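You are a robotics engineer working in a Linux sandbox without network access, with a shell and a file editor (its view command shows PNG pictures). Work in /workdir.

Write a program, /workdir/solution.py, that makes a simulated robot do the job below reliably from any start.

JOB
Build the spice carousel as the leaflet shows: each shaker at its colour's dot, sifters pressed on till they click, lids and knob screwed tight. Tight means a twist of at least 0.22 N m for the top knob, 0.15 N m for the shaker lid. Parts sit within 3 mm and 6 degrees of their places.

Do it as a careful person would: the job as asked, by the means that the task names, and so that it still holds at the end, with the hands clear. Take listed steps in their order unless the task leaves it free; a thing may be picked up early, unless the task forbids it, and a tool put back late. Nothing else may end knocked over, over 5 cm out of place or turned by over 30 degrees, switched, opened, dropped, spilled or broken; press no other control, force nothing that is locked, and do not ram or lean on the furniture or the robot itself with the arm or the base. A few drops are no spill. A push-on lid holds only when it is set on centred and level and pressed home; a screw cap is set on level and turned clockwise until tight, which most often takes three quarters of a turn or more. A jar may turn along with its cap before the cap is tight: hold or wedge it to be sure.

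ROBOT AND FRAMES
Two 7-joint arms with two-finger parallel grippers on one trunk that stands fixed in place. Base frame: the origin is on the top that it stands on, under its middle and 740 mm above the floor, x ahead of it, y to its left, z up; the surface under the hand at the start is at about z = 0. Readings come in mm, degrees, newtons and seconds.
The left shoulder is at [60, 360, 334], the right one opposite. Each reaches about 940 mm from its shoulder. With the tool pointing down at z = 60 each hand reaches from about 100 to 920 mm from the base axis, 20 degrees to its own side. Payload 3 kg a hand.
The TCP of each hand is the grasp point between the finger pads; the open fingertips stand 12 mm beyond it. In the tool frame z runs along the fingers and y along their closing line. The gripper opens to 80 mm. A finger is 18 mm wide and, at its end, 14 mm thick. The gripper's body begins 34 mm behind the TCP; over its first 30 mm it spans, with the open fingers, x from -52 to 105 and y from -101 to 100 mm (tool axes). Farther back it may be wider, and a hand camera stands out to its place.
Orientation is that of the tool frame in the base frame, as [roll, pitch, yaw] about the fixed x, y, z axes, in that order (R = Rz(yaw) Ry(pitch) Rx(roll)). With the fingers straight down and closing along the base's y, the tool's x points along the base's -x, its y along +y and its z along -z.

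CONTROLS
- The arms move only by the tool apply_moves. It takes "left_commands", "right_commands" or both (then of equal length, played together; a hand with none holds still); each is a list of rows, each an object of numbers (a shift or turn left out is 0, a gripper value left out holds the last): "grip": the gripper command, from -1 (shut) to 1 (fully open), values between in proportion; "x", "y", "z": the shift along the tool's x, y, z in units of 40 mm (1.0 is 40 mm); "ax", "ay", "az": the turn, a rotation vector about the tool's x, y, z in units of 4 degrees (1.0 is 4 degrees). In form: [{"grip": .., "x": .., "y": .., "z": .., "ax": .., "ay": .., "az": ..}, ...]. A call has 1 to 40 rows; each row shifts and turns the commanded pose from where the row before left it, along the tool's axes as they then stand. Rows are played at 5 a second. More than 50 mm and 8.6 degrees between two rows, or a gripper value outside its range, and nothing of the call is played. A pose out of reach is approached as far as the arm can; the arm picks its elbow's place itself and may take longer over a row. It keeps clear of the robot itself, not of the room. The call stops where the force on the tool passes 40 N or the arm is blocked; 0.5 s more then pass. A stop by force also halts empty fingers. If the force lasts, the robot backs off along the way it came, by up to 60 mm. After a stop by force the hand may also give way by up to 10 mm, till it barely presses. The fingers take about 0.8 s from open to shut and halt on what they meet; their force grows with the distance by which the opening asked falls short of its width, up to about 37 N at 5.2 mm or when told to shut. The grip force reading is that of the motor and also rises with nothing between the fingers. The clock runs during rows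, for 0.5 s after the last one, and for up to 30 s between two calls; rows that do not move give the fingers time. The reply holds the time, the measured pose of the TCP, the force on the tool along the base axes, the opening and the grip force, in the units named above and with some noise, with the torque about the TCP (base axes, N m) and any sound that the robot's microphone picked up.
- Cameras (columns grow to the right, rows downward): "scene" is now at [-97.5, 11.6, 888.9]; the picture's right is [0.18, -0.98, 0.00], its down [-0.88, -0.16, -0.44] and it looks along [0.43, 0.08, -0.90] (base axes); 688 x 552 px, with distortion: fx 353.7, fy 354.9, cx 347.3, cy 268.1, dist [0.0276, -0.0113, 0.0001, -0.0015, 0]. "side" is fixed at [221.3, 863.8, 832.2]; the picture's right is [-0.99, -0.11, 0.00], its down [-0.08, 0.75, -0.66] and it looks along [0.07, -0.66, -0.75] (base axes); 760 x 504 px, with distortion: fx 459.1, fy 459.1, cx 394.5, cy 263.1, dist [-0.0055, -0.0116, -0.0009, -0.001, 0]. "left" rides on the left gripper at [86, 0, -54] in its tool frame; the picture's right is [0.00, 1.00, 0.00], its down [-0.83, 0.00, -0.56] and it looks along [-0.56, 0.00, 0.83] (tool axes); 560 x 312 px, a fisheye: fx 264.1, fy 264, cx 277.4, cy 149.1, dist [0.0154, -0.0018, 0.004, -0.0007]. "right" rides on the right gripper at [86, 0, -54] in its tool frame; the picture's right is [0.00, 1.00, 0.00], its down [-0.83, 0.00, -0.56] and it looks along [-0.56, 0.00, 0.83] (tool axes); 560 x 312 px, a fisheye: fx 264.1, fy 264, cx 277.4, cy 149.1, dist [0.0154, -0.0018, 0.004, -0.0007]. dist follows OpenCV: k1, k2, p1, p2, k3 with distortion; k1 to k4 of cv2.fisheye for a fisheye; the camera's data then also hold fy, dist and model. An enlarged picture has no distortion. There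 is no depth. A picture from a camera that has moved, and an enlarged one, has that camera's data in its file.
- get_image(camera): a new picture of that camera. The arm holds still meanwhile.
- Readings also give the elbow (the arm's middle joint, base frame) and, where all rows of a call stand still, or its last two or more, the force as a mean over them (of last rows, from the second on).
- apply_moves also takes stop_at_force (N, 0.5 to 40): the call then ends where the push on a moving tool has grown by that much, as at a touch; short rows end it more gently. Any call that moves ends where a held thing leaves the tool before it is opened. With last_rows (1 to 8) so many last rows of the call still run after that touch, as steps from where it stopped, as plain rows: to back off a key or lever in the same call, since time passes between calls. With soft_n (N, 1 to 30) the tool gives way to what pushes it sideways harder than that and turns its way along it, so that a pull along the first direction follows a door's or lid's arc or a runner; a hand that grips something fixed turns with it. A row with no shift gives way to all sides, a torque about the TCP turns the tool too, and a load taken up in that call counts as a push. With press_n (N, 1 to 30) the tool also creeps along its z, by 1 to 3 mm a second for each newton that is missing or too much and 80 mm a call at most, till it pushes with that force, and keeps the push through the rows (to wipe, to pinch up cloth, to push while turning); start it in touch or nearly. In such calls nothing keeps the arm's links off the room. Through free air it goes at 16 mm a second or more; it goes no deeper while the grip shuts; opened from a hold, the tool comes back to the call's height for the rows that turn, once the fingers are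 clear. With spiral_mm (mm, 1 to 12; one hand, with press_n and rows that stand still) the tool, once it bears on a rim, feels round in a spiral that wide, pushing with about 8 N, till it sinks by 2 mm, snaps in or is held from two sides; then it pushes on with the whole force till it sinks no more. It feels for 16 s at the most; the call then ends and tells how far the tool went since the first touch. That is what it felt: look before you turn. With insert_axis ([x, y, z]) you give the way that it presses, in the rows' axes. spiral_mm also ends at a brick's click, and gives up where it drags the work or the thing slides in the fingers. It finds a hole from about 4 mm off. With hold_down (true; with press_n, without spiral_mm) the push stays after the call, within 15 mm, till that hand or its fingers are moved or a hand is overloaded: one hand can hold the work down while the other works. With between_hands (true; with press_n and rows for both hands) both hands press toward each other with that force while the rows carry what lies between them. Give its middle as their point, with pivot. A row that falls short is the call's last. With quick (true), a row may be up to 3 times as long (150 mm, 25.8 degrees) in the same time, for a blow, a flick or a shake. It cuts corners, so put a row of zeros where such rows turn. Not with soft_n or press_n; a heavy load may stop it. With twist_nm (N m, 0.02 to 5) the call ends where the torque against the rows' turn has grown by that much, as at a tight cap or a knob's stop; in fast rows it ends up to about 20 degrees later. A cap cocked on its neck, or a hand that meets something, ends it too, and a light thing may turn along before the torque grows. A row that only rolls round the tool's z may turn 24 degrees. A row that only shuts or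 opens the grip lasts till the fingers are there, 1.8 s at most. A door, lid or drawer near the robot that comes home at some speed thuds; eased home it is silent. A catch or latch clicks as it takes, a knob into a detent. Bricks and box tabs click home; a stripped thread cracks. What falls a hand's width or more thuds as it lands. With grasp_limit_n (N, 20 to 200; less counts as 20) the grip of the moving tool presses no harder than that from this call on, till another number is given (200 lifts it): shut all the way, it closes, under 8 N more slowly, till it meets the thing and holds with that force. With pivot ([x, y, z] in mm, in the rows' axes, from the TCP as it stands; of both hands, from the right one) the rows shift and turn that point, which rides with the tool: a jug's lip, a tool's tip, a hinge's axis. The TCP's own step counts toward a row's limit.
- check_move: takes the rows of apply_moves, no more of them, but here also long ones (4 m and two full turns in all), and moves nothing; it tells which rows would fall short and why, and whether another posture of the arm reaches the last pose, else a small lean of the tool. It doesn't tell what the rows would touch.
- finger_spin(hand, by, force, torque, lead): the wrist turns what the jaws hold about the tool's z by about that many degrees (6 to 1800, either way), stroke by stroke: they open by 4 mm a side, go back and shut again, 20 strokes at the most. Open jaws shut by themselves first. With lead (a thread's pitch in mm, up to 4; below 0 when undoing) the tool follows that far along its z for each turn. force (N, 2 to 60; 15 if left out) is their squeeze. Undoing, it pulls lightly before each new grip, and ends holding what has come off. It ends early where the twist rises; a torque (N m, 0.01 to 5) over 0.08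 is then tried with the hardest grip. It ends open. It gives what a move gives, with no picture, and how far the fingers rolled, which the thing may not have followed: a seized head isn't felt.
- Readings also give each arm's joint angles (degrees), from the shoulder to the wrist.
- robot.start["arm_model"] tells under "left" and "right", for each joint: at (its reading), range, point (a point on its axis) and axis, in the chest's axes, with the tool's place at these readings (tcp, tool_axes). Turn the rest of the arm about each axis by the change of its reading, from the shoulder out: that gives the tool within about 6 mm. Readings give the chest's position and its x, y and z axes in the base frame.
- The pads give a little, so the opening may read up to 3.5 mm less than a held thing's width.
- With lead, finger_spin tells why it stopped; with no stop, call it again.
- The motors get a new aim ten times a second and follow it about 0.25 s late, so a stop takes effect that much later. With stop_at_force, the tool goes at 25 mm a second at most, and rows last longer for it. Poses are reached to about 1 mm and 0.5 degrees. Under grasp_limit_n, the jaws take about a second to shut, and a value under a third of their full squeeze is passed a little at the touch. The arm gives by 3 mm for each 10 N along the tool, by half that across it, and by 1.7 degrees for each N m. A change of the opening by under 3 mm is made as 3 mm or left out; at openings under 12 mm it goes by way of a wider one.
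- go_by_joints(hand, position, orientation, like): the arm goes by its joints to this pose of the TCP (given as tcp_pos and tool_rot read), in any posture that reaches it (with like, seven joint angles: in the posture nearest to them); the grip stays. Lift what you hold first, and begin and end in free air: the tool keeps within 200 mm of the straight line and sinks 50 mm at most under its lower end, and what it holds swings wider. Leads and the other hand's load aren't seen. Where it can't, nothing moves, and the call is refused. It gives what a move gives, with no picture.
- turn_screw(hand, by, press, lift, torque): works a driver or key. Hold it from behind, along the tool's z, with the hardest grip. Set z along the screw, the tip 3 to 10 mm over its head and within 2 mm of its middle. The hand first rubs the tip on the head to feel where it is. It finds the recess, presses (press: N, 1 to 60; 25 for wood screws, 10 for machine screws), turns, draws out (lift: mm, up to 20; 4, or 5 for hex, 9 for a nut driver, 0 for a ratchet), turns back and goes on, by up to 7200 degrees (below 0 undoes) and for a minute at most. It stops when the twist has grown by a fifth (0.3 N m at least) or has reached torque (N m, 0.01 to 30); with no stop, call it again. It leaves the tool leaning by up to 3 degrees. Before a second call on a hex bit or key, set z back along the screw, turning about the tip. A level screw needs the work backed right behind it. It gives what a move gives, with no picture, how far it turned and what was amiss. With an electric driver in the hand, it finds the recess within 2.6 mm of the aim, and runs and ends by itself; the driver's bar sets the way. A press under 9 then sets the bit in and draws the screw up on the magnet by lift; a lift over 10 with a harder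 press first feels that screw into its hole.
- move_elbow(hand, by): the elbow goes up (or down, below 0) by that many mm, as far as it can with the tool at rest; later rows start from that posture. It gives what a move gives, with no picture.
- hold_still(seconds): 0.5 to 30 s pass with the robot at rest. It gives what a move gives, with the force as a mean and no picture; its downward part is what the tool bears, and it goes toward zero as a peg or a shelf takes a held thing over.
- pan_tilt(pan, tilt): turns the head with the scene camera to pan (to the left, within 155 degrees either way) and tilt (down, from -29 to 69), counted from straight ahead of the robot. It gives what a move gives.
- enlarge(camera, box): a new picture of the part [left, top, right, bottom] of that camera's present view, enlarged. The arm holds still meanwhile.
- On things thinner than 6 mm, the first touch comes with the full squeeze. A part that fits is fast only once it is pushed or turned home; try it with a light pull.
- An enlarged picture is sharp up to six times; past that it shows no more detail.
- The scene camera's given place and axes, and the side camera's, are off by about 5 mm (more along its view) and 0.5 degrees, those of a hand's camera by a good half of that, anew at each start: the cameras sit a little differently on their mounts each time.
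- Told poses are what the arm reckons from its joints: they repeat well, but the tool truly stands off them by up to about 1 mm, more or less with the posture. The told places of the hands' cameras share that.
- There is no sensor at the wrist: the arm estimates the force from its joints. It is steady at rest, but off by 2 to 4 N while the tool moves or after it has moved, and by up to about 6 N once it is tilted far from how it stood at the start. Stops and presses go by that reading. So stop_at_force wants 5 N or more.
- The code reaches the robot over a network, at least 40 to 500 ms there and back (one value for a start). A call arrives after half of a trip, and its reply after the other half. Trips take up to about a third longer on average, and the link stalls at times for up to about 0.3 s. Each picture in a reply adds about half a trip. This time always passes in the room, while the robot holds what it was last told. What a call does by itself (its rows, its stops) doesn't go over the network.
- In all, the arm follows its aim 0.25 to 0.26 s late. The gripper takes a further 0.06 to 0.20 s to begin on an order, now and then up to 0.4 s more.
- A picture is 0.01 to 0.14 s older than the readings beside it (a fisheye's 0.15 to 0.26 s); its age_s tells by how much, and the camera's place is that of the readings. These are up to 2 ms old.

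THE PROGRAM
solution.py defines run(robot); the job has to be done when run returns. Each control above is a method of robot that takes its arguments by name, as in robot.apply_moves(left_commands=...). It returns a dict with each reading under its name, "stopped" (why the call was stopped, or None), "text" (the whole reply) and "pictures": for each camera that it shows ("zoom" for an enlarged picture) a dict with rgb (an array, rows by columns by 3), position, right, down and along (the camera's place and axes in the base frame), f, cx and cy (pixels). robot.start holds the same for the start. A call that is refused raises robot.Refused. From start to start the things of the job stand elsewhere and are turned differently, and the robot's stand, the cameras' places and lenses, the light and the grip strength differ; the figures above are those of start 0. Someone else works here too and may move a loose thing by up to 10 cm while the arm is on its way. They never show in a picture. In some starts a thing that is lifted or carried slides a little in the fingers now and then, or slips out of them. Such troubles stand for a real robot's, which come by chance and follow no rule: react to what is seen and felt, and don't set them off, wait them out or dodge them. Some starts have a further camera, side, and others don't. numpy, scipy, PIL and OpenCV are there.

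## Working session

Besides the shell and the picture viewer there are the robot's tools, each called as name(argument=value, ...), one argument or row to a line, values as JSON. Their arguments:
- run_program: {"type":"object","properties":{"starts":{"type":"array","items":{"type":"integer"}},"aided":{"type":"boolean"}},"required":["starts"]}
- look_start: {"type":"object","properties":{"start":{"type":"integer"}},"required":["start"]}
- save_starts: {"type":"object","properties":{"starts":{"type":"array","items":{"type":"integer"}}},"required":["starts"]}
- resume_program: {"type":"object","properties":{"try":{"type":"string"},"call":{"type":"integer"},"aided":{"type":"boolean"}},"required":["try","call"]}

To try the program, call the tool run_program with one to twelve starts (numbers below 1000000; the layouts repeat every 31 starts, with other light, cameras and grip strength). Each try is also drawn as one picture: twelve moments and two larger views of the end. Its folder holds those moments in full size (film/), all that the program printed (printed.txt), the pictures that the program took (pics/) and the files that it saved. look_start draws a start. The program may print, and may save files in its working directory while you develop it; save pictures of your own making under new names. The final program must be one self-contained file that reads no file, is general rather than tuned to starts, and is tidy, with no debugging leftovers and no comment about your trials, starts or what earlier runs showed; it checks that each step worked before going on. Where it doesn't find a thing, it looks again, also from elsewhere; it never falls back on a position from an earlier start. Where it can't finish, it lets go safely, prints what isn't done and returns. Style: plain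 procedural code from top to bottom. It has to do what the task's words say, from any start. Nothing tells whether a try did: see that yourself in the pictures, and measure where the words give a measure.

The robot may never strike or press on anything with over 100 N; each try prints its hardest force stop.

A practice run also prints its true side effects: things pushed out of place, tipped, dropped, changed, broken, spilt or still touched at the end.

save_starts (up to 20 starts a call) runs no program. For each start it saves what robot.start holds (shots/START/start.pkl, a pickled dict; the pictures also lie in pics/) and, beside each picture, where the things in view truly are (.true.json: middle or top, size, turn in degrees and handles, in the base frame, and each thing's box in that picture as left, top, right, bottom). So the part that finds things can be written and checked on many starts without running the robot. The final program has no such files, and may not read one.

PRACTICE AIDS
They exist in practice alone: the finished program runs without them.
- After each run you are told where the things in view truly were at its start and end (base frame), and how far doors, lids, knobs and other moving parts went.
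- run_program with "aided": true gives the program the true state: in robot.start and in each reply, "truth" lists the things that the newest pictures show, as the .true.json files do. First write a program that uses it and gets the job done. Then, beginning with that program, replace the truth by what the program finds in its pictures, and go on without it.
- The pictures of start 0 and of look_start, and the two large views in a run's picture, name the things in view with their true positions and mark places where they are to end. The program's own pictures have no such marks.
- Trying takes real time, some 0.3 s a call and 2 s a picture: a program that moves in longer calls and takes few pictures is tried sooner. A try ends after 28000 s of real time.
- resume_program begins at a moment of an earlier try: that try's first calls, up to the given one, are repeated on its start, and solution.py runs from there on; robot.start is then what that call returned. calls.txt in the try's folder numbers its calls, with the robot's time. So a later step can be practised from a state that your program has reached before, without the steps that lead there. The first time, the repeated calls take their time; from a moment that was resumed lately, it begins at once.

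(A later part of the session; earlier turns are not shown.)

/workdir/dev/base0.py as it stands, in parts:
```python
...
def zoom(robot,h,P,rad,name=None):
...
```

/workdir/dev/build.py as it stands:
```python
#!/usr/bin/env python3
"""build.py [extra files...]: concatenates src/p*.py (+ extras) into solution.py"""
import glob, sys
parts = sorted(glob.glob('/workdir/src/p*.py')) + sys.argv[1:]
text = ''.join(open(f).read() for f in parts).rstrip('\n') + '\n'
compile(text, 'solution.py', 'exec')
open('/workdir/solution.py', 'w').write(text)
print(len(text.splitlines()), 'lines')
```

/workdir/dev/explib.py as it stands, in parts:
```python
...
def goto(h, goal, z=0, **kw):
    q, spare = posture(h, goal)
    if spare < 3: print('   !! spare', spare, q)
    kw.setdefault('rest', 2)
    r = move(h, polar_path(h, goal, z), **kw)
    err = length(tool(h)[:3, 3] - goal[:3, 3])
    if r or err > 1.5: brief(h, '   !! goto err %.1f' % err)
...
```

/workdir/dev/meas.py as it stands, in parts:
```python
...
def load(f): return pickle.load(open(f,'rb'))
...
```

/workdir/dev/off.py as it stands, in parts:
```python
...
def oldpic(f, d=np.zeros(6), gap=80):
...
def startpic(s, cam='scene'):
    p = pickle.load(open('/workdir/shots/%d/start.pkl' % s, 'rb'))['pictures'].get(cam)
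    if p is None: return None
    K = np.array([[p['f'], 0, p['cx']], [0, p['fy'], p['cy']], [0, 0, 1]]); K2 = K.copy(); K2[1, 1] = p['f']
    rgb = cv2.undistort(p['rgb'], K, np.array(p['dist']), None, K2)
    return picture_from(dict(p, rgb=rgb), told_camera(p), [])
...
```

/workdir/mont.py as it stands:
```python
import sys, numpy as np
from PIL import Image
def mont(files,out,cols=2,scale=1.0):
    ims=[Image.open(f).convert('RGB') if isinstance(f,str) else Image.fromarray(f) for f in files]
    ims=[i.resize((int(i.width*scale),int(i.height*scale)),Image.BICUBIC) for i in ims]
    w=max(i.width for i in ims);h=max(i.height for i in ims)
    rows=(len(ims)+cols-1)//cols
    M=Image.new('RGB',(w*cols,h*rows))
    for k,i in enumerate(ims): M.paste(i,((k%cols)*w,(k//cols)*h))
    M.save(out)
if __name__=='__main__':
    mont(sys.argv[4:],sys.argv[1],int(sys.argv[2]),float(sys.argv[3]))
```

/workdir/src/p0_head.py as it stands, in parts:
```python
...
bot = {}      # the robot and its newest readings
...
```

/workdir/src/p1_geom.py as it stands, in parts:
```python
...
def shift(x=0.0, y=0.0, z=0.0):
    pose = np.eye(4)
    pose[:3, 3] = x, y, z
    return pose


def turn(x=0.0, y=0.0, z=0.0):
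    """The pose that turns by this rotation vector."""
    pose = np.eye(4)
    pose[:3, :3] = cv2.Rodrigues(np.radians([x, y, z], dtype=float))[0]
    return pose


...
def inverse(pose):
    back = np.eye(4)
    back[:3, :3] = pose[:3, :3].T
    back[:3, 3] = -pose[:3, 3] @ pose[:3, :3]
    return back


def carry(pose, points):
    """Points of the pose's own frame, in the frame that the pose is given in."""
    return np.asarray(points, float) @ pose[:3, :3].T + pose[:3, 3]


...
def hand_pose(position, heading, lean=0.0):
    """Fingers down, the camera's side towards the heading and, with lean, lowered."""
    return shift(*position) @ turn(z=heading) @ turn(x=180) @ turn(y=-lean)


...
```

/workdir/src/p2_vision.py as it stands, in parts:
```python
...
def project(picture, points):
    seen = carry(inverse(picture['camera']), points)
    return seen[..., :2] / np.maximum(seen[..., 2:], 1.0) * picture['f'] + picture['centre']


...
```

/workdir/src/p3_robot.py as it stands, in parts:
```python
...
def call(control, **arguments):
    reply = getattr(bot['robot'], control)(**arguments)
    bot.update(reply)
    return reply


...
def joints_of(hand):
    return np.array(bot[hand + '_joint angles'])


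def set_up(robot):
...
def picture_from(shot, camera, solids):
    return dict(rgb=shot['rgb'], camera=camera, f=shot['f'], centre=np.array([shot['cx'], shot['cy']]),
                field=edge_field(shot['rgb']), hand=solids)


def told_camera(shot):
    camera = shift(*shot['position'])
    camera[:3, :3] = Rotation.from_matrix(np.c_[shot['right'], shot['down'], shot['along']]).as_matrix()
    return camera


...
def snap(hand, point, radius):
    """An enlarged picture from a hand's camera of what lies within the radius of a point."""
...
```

View /workdir/v/a.png

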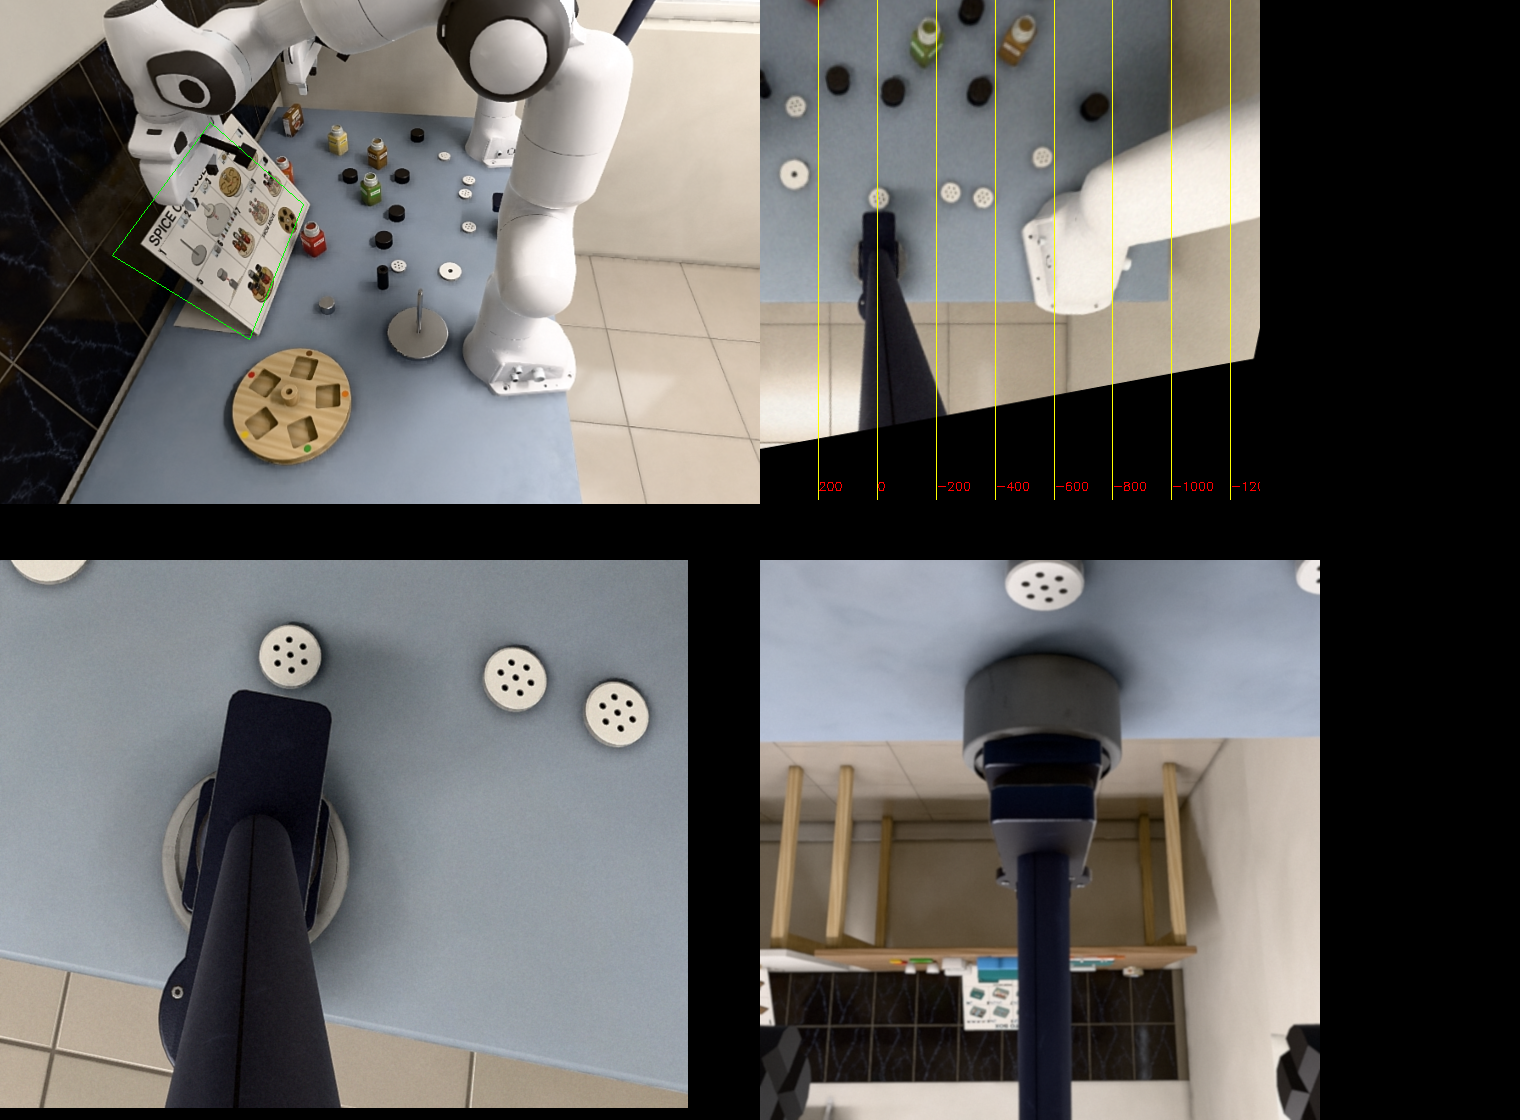

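```bash
cd /workdir && cat > /tmp/t3.py <<'E'
exec(open('/workdir/dev/off.py').read())
from PIL import Image
def jpic(name):
    ref=np.array(Image.open('/workdir/runs/002_start0/'+name+'.png').convert('RGB'))
    for f in sorted(glob.glob('/workdir/runs/002_start0/pics/*zoom.png')):
        j=json.load(open(f[:-4]+'.json')); j['rgb']=np.array(Image.open(f).convert('RGB'))
        if j['rgb'].shape==ref.shape and np.abs(j['rgb'].astype(int)-ref).mean()<1: return picture_from(j,told_camera(j),[])
pic=jpic('z_leaf'); s=startpic(0,'side')
uv=np.array([[631.5,112],[50,427.5],[548,514]]); uv2=np.array([[142,243],[258,334],[310,205]])
def res(x):
    P=shift(x[0],x[1],x[6])@turn(z=x[2])@turn(y=-x[3])
    return np.r_[(project(pic,carry(P,[[x[5],-x[4]/2,0],[0,x[4]/2,0],[0,-x[4]/2,0]]))-uv).ravel()/3,(project(s,carry(P,[[x[5],x[4]/2,0],[0,x[4]/2,0],[0,-x[4]/2,0]]))-uv2).ravel()]
r=least_squares(res,[560,170,0,55,430,330,2]); print(r.x,r.fun)
m=jpic('z_mast'); a=oldpic('/workdir/runs/005_start0/o_mastA.pkl',np.array([0.21,0.45,-0.06,0.23,-0.16,0.07]))
def tri(u1,u2):
    r=least_squares(lambda x:np.r_[project(m,x)-u1,project(a,x)-u2],[50,0,90]); return r.x,r.fun
print(a['camera'])
print(tri([230,131],[232,261])); print(tri([332,146],[335,259])); print(tri([256,254],[283,291]))
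def onplane(p,u,axis,val):
    c=p['camera']; v=c[:3,:3]@np.r_[(np.array(u)-p['centre'])/p['f'],1]; return c[:3,3]+v*(val-c[axis,3])/v[axis]
print('base bottom front',onplane(a,[283,93],2,0),'top front',onplane(a,[283,174],0,45), 'bracket lower front', onplane(a,[283,225],0,72),'pole',onplane(a,[258,550],0,10),onplane(a,[310,550],0,10))
x=r.x; ims=[]
for st in (0,2,6,11):
    ims.append(startpic(st,'side')['rgb'])
mont(ims,'/workdir/v/a.png',2,0.9)
E
python3 /tmp/t3.py
```

```text
[558.77 167.79  -0.77  61.63 421.18 298.25  14.25] [-1.09  2.26 -0.69  3.06 -0.56  0.88 -1.25 -1.83 -0.53  0.65 -2.83 -3.33]
[[ -0.    -0.26  -0.97 366.24]
 [ -1.     0.01   0.    -0.91]
 [  0.01   0.97  -0.26 198.25]
 [  0.     0.     0.     1.  ]]
(array([ 80.87,  27.11, 109.91]), array([ 7.4 ,  1.96, -7.05,  0.16]))
(array([ 83.25, -23.59, 109.86]), array([ 3.41,  0.28, -3.15, -0.11]))
(array([ 23.25,   4.18, 109.86]), array([ 6.92,  1.23, -8.  , -0.04]))
base bottom front [49.1  -1.03  0.  ] top front [45.   -0.75 48.28] bracket lower front [72.   -0.61 88.51] pole [ 10.    13.66 247.62] [ 10.   -13.79 247.75]
```

View /workdir/v/a.png

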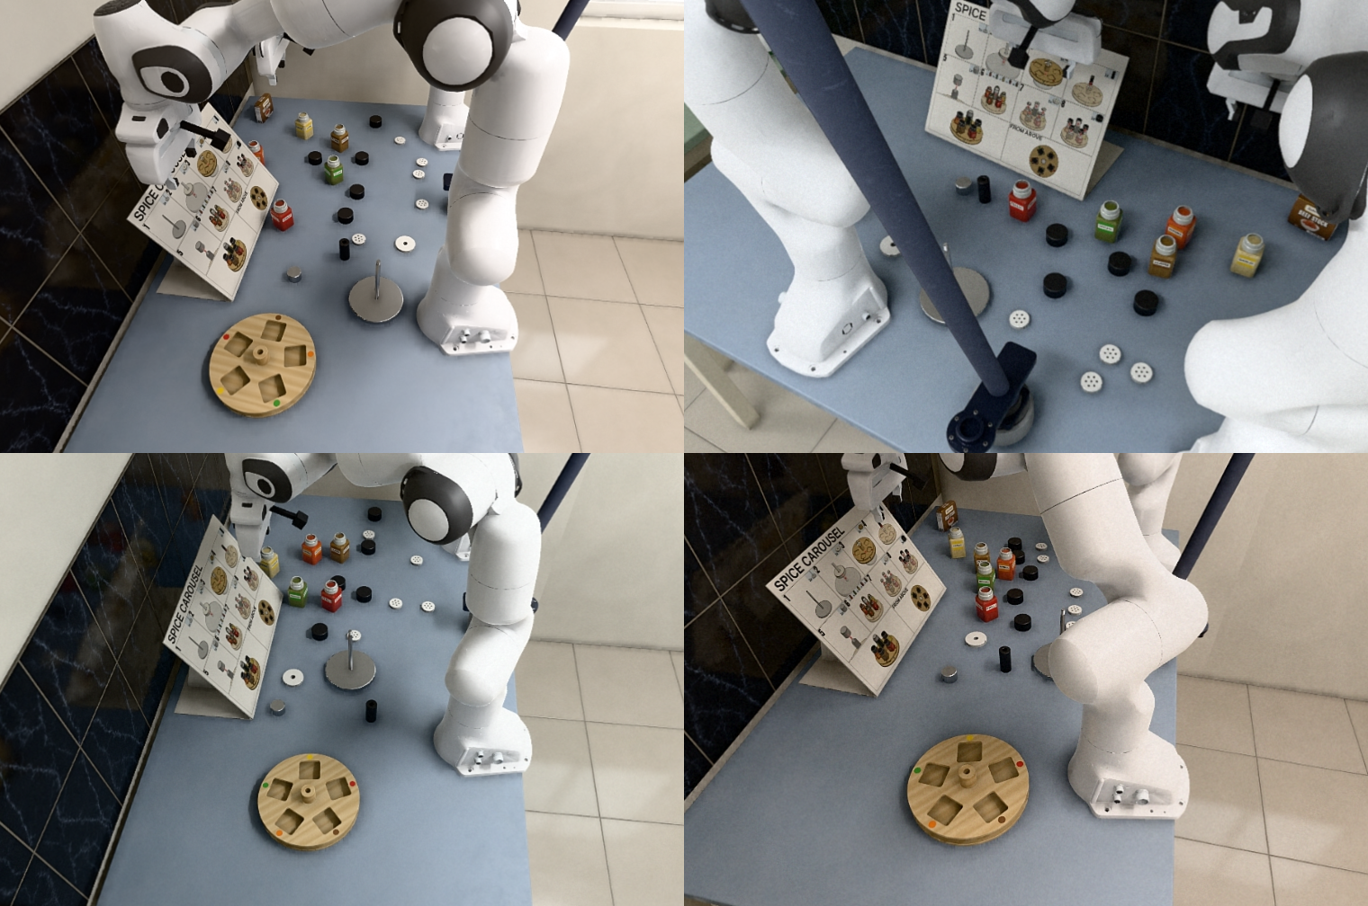

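```bash
cd /workdir && df -h . | tail -1 && cat >> src/p3_robot.py <<'E'
def scene_snap(point, radius):
    """An enlarged picture from the head of what lies within the radius of a point."""
    lens = bot['robot'].start['pictures']['scene']
    seen = carry(inverse(told_camera(lens)), point)
    size = np.array(lens['rgb'].shape[1::-1])
    middle = [lens['cx'], lens['cy']] + lens['f'] * seen[:2] / seen[2]
    half = np.minimum(lens['f'] * radius / seen[2] * size / size[1], size / 2)
    low = np.clip(middle - half, 0, size - 2 * half)
    shot = call('enlarge', camera='scene', box=np.r_[low, low + 2 * half].astype(int).tolist())['pictures']['zoom']
    return picture_from(shot, told_camera(shot), [])


E
cat > dev/exp5.py <<'E'
def run(robot):
    set_up(robot)
    for h, P in (('left', hand_pose((290, 700, 400), 240)), ('right', hand_pose((430, -330, 400), 180))):
        goto(h, P, z=400); print(h, joints_of(h))
    pics = [scene_snap((450, 130, 0), 640)]
    for x in (190, 520):
        for y in (-380, -50, 280, 610):
            pics.append(scene_snap((x, y, 0), 230))
    for h, pts in (('left', [(400, 760), (300, 500)]), ('right', [(480, -400), (250, -400)])):
        for p in pts: pics.append(snap(h, (p[0], p[1], 0), 260))
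    pickle.dump(dict(pics=[{k: v for k, v in p.items() if k != 'field'} for p in pics], bot={k: v for k, v in bot.items() if k not in ('robot', 'pictures')}), open('survey.pkl', 'wb'))
E
python3 dev/build.py dev/explib.py dev/exp5.py
```

```text
/dev/vda        252G  1.7G   80G   3% /
623 lines
```

run_program(
  starts=[0,2,3,5,8,13],
)

```text
start 0: the program ran to its end; ended at 11 s after 15 calls; force stops 0; side effects: none; picture: runs/014_start0/film.png
truly, at the start (base frame, mm): carousel foot middle [227.0, 332.0, 79.0], turned 83.0 degrees; glide ring middle [164.0, 153.0, 5.0], turned 142.0 degrees; jar rack middle [448.0, 515.0, 31.0], turned -6.0 degrees; handle sleeve middle [317.0, 208.0, 30.0], turned -165.0 degrees; cumin shaker middle [389.0, -247.0, 42.0], turned -124.0 degrees; chilli shaker middle [498.0, 112.0, 42.0], turned -37.0 degrees; garlic shaker middle [517.0, -303.0, 42.0], turned -119.0 degrees; oregano shaker middle [386.0, -86.0, 42.0], turned 131.0 degrees; paprika shaker middle [636.0, -132.0, 42.0], turned -167.0 degrees; top knob middle [431.0, 285.0, 12.0], turned -143.0 degrees; sifter middle [287.0, 149.0, 5.0], turned 104.0 degrees; shaker lid middle [331.0, 72.0, 12.0], turned 147.0 degrees; sifter middle [120.0, -2.0, 5.0], turned -167.0 degrees; shaker lid middle [310.0, -28.0, 12.0], turned -169.0 degrees; sifter middle [130.0, -133.0, 5.0], turned -99.0 degrees; shaker lid middle [459.0, -170.0, 12.0], turned 154.0 degrees
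truly, at the end (base frame, mm): carousel foot middle [227.0, 332.0, 79.0], turned 83.0 degrees; glide ring middle [164.0, 153.0, 5.0], turned 142.0 degrees; jar rack middle [448.0, 515.0, 31.0], turned -6.0 degrees; handle sleeve middle [317.0, 208.0, 30.0], turned -165.0 degrees; cumin shaker middle [389.0, -247.0, 42.0], turned -124.0 degrees; chilli shaker middle [498.0, 112.0, 42.0], turned -37.0 degrees; garlic shaker middle [517.0, -303.0, 42.0], turned -119.0 degrees; oregano shaker middle [386.0, -86.0, 42.0], turned 131.0 degrees; paprika shaker middle [636.0, -132.0, 42.0], turned -167.0 degrees; top knob middle [431.0, 285.0, 12.0], turned -143.0 degrees; sifter middle [287.0, 149.0, 5.0], turned 104.0 degrees; shaker lid middle [331.0, 72.0, 12.0], turned 147.0 degrees; sifter middle [120.0, -2.0, 5.0], turned -167.0 degrees; shaker lid middle [310.0, -28.0, 12.0], turned -169.0 degrees; sifter middle [130.0, -133.0, 5.0], turned -99.0 degrees; shaker lid middle [459.0, -170.0, 12.0], turned 154.0 degrees
left [-28.7 -29.2 -23.2 135.3 -11.7  72.3  14.6]
right [ 10.3 -34.2  -4.6 141.3  -2.7  72.8   7.3]

start 2: the program ran to its end; ended at 14 s after 15 calls; force stops 0; side effects: none; picture: runs/014_start2/film.png
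truly, at the start (base frame, mm): carousel foot middle [158.0, 190.0, 79.0], turned -21.0 degrees; glide ring middle [205.0, 362.0, 5.0], turned 121.0 degrees; jar rack middle [270.0, 583.0, 31.0], turned -159.0 degrees; handle sleeve middle [399.0, 269.0, 30.0], turned 92.0 degrees; cumin shaker middle [397.0, -121.0, 42.0], turned 100.0 degrees; chilli shaker middle [402.0, 180.0, 42.0], turned 177.0 degrees; garlic shaker middle [474.0, -260.0, 42.0], turned -177.0 degrees; oregano shaker middle [430.0, 4.0, 42.0], turned -174.0 degrees; paprika shaker middle [482.0, -124.0, 42.0], turned 81.0 degrees; top knob middle [403.0, 323.0, 12.0], turned -52.0 degrees; sifter middle [169.0, 61.0, 5.0], turned -5.0 degrees; shaker lid middle [371.0, 88.0, 12.0], turned 115.0 degrees; sifter middle [83.0, 36.0, 5.0], turned -87.0 degrees; shaker lid middle [261.0, 37.0, 12.0], turned -120.0 degrees; sifter middle [116.0, -103.0, 5.0], turned 176.0 degrees; shaker lid middle [362.0, -49.0, 12.0], turned -80.0 degrees
truly, at the end (base frame, mm): carousel foot middle [158.0, 190.0, 79.0], turned -21.0 degrees; glide ring middle [205.0, 362.0, 5.0], turned 121.0 degrees; jar rack middle [270.0, 583.0, 31.0], turned -159.0 degrees; handle sleeve middle [399.0, 269.0, 30.0], turned 92.0 degrees; cumin shaker middle [397.0, -121.0, 42.0], turned 100.0 degrees; chilli shaker middle [402.0, 180.0, 42.0], turned 177.0 degrees; garlic shaker middle [474.0, -260.0, 42.0], turned -177.0 degrees; oregano shaker middle [430.0, 4.0, 42.0], turned -174.0 degrees; paprika shaker middle [482.0, -124.0, 42.0], turned 81.0 degrees; top knob middle [403.0, 323.0, 12.0], turned -52.0 degrees; sifter middle [169.0, 61.0, 5.0], turned -5.0 degrees; shaker lid middle [371.0, 88.0, 12.0], turned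 115.0 degrees; sifter middle [83.0, 36.0, 5.0], turned -87.0 degrees; shaker lid middle [261.0, 37.0, 12.0], turned -120.0 degrees; sifter middle [116.0, -103.0, 5.0], turned 176.0 degrees; shaker lid middle [362.0, -49.0, 12.0], turned -80.0 degrees
left [-33.5 -28.3 -19.2 135.4  -9.6  72.   12.4]
right [  8.1 -34.   -2.9 141.2  -1.7  72.8   6.2]

start 3: the program ran to its end; ended at 10 s after 15 calls; force stops 0; side effects: none; picture: runs/014_start3/film.png
truly, at the start (base frame, mm): carousel foot middle [356.0, 148.0, 79.0], turned 8.0 degrees; glide ring middle [161.0, 94.0, 5.0], turned -179.0 degrees; jar rack middle [256.0, 505.0, 31.0], turned 12.0 degrees; handle sleeve middle [227.0, 278.0, 30.0], turned 148.0 degrees; cumin shaker middle [488.0, -306.0, 42.0], turned 169.0 degrees; chilli shaker middle [460.0, -15.0, 42.0], turned -90.0 degrees; garlic shaker middle [441.0, -487.0, 42.0], turned 116.0 degrees; oregano shaker middle [476.0, -91.0, 42.0], turned -65.0 degrees; paprika shaker middle [520.0, -181.0, 42.0], turned -104.0 degrees; top knob middle [384.0, 263.0, 12.0], turned 154.0 degrees; sifter middle [249.0, -67.0, 5.0], turned -86.0 degrees; shaker lid middle [317.0, -30.0, 12.0], turned -121.0 degrees; sifter middle [116.0, -12.0, 5.0], turned -148.0 degrees; shaker lid middle [404.0, -162.0, 12.0], turned -97.0 degrees; sifter middle [163.0, -216.0, 5.0], turned 172.0 degrees; shaker lid middle [327.0, -109.0, 12.0], turned -126.0 degrees
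truly, at the end (base frame, mm): carousel foot middle [356.0, 148.0, 79.0], turned 8.0 degrees; glide ring middle [161.0, 94.0, 5.0], turned -179.0 degrees; jar rack middle [256.0, 505.0, 31.0], turned 12.0 degrees; handle sleeve middle [227.0, 278.0, 30.0], turned 148.0 degrees; cumin shaker middle [488.0, -306.0, 42.0], turned 169.0 degrees; chilli shaker middle [460.0, -15.0, 42.0], turned -90.0 degrees; garlic shaker middle [441.0, -487.0, 42.0], turned 116.0 degrees; oregano shaker middle [476.0, -91.0, 42.0], turned -65.0 degrees; paprika shaker middle [520.0, -181.0, 42.0], turned -104.0 degrees; top knob middle [384.0, 263.0, 12.0], turned 154.0 degrees; sifter middle [249.0, -67.0, 5.0], turned -86.0 degrees; shaker lid middle [317.0, -30.0, 12.0], turned -121.0 degrees; sifter middle [116.0, -12.0, 5.0], turned -148.0 degrees; shaker lid middle [404.0, -162.0, 12.0], turned -97.0 degrees; sifter middle [163.0, -216.0, 5.0], turned 172.0 degrees; shaker lid middle [327.0, -109.0, 12.0], turned -126.0 degrees
left [-18.  -31.9 -31.9 134.8 -17.   73.9  18.9]
right [ -2.6 -34.2   6.  141.3   3.5  72.7   1.4]

start 5: the program ran to its end; ended at 12 s after 15 calls; force stops 0; side effects: none; picture: runs/014_start5/film.png
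truly, at the start (base frame, mm): carousel foot middle [226.0, 217.0, 79.0], turned -34.0 degrees; glide ring middle [449.0, 303.0, 5.0], turned -94.0 degrees; jar rack middle [208.0, 580.0, 31.0], turned 40.0 degrees; handle sleeve middle [354.0, 178.0, 30.0], turned -62.0 degrees; cumin shaker middle [493.0, -175.0, 42.0], turned -105.0 degrees; chilli shaker middle [392.0, 106.0, 42.0], turned -170.0 degrees; garlic shaker middle [442.0, -301.0, 42.0], turned 162.0 degrees; oregano shaker middle [430.0, 18.0, 42.0], turned 125.0 degrees; paprika shaker middle [429.0, -99.0, 42.0], turned 63.0 degrees; top knob middle [361.0, 389.0, 12.0], turned -87.0 degrees; sifter middle [174.0, 84.0, 5.0], turned 148.0 degrees; shaker lid middle [300.0, 43.0, 12.0], turned 30.0 degrees; sifter middle [123.0, 8.0, 5.0], turned -74.0 degrees; shaker lid middle [352.0, -59.0, 12.0], turned 81.0 degrees; sifter middle [274.0, -115.0, 5.0], turned -111.0 degrees; shaker lid middle [287.0, -45.0, 12.0], turned -91.0 degrees
truly, at the end (base frame, mm): carousel foot middle [226.0, 217.0, 79.0], turned -34.0 degrees; glide ring middle [449.0, 303.0, 5.0], turned -94.0 degrees; jar rack middle [208.0, 580.0, 31.0], turned 40.0 degrees; handle sleeve middle [354.0, 178.0, 30.0], turned -62.0 degrees; cumin shaker middle [493.0, -175.0, 42.0], turned -105.0 degrees; chilli shaker middle [392.0, 106.0, 42.0], turned -170.0 degrees; garlic shaker middle [442.0, -301.0, 42.0], turned 162.0 degrees; oregano shaker middle [430.0, 18.0, 42.0], turned 125.0 degrees; paprika shaker middle [429.0, -99.0, 42.0], turned 63.0 degrees; top knob middle [361.0, 389.0, 12.0], turned -87.0 degrees; sifter middle [174.0, 84.0, 5.0], turned 148.0 degrees; shaker lid middle [300.0, 43.0, 12.0], turned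 30.0 degrees; sifter middle [123.0, 8.0, 5.0], turned -74.0 degrees; shaker lid middle [352.0, -59.0, 12.0], turned 81.0 degrees; sifter middle [274.0, -115.0, 5.0], turned -111.0 degrees; shaker lid middle [287.0, -45.0, 12.0], turned -91.0 degrees
left [-27.6 -29.5 -24.1 135.3 -12.3  72.2  14.8]
right [  3.6 -34.    0.8 141.3   0.5  72.6   4.2]

start 8: the program ran to its end; ended at 12 s after 15 calls; force stops 0; side effects: none; picture: runs/014_start8/film.png
truly, at the start (base frame, mm): carousel foot middle [276.0, 276.0, 79.0], turned 172.0 degrees; glide ring middle [428.0, 297.0, 5.0], turned -126.0 degrees; jar rack middle [372.0, 663.0, 31.0], turned 86.0 degrees; handle sleeve middle [407.0, 176.0, 30.0], turned 105.0 degrees; cumin shaker middle [442.0, -136.0, 42.0], turned 97.0 degrees; chilli shaker middle [477.0, 151.0, 42.0], turned 14.0 degrees; garlic shaker middle [484.0, -290.0, 42.0], turned -136.0 degrees; oregano shaker middle [451.0, 33.0, 42.0], turned -59.0 degrees; paprika shaker middle [512.0, -63.0, 42.0], turned -116.0 degrees; top knob middle [377.0, 473.0, 12.0], turned -110.0 degrees; sifter middle [93.0, 111.0, 5.0], turned -59.0 degrees; shaker lid middle [157.0, 161.0, 12.0], turned -5.0 degrees; sifter middle [204.0, 57.0, 5.0], turned -130.0 degrees; shaker lid middle [312.0, 113.0, 12.0], turned -60.0 degrees; sifter middle [174.0, -21.0, 5.0], turned -68.0 degrees; shaker lid middle [287.0, -29.0, 12.0], turned -32.0 degrees
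truly, at the end (base frame, mm): carousel foot middle [276.0, 276.0, 79.0], turned 172.0 degrees; glide ring middle [428.0, 297.0, 5.0], turned -126.0 degrees; jar rack middle [372.0, 663.0, 31.0], turned 86.0 degrees; handle sleeve middle [407.0, 176.0, 30.0], turned 105.0 degrees; cumin shaker middle [442.0, -136.0, 42.0], turned 97.0 degrees; chilli shaker middle [477.0, 151.0, 42.0], turned 14.0 degrees; garlic shaker middle [484.0, -290.0, 42.0], turned -136.0 degrees; oregano shaker middle [451.0, 33.0, 42.0], turned -59.0 degrees; paprika shaker middle [512.0, -63.0, 42.0], turned -116.0 degrees; top knob middle [377.0, 473.0, 12.0], turned -110.0 degrees; sifter middle [93.0, 111.0, 5.0], turned -59.0 degrees; shaker lid middle [157.0, 161.0, 12.0], turned -5.0 degrees; sifter middle [204.0, 57.0, 5.0], turned -130.0 degrees; shaker lid middle [312.0, 113.0, 12.0], turned -60.0 degrees; sifter middle [174.0, -21.0, 5.0], turned -68.0 degrees; shaker lid middle [287.0, -29.0, 12.0], turned -32.0 degrees
left [-29.  -29.2 -22.9 135.3 -11.5  72.2  14.4]
right [ 11.  -34.1  -5.3 141.2  -3.1  72.8   7.6]

start 13: the program ran to its end; ended at 10 s after 15 calls; force stops 0; side effects: none; picture: runs/014_start13/film.png
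truly, at the start (base frame, mm): carousel foot middle [360.0, 204.0, 79.0], turned 142.0 degrees; glide ring middle [191.0, 250.0, 5.0], turned -134.0 degrees; jar rack middle [379.0, 521.0, 31.0], turned -132.0 degrees; handle sleeve middle [434.0, 74.0, 30.0], turned -8.0 degrees; cumin shaker middle [605.0, -166.0, 42.0], turned -161.0 degrees; chilli shaker middle [347.0, 68.0, 42.0], turned -107.0 degrees; garlic shaker middle [593.0, -248.0, 42.0], turned 73.0 degrees; oregano shaker middle [477.0, -37.0, 42.0], turned -96.0 degrees; paprika shaker middle [470.0, -197.0, 42.0], turned -60.0 degrees; top knob middle [510.0, 119.0, 12.0], turned -154.0 degrees; sifter middle [259.0, 14.0, 5.0], turned -48.0 degrees; shaker lid middle [340.0, -3.0, 12.0], turned -89.0 degrees; sifter middle [98.0, -6.0, 5.0], turned -108.0 degrees; shaker lid middle [288.0, -79.0, 12.0], turned -84.0 degrees; sifter middle [179.0, -153.0, 5.0], turned 131.0 degrees; shaker lid middle [382.0, -156.0, 12.0], turned -111.0 degrees
truly, at the end (base frame, mm): carousel foot middle [360.0, 204.0, 79.0], turned 142.0 degrees; glide ring middle [191.0, 250.0, 5.0], turned -134.0 degrees; jar rack middle [379.0, 521.0, 31.0], turned -132.0 degrees; handle sleeve middle [434.0, 74.0, 30.0], turned -8.0 degrees; cumin shaker middle [605.0, -166.0, 42.0], turned -161.0 degrees; chilli shaker middle [347.0, 68.0, 42.0], turned -107.0 degrees; garlic shaker middle [593.0, -248.0, 42.0], turned 73.0 degrees; oregano shaker middle [477.0, -37.0, 42.0], turned -96.0 degrees; paprika shaker middle [470.0, -197.0, 42.0], turned -60.0 degrees; top knob middle [510.0, 119.0, 12.0], turned -154.0 degrees; sifter middle [259.0, 14.0, 5.0], turned -48.0 degrees; shaker lid middle [340.0, -3.0, 12.0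], turned -89.0 degrees; sifter middle [98.0, -6.0, 5.0], turned -108.0 degrees; shaker lid middle [288.0, -79.0, 12.0], turned -84.0 degrees; sifter middle [179.0, -153.0, 5.0], turned 131.0 degrees; shaker lid middle [382.0, -156.0, 12.0], turned -111.0 degrees
left [-25.7 -30.1 -25.8 135.5 -13.1  72.3  15.6]
right [  3.4 -34.    1.1 141.2   0.6  72.8   4. ]
```

```bash
cd /workdir && ls runs | tail -7 && python3 - <<'E'
exec(open('/workdir/dev/off.py').read())
d=pickle.load(open(glob.glob('/workdir/runs/*_start2/survey.pkl')[0],'rb'))
print([round(p['f']) for p in d['pics']])
mont([p['rgb'] for p in d['pics']],'/workdir/v/a.png',5,0.48)
E
```

```text
013_start6
014_start0
014_start13
014_start2
014_start3
014_start5
014_start8
[449, 1030, 1092, 1150, 1211, 1173, 1243, 1307, 1365, 379, 314, 351, 330]
```

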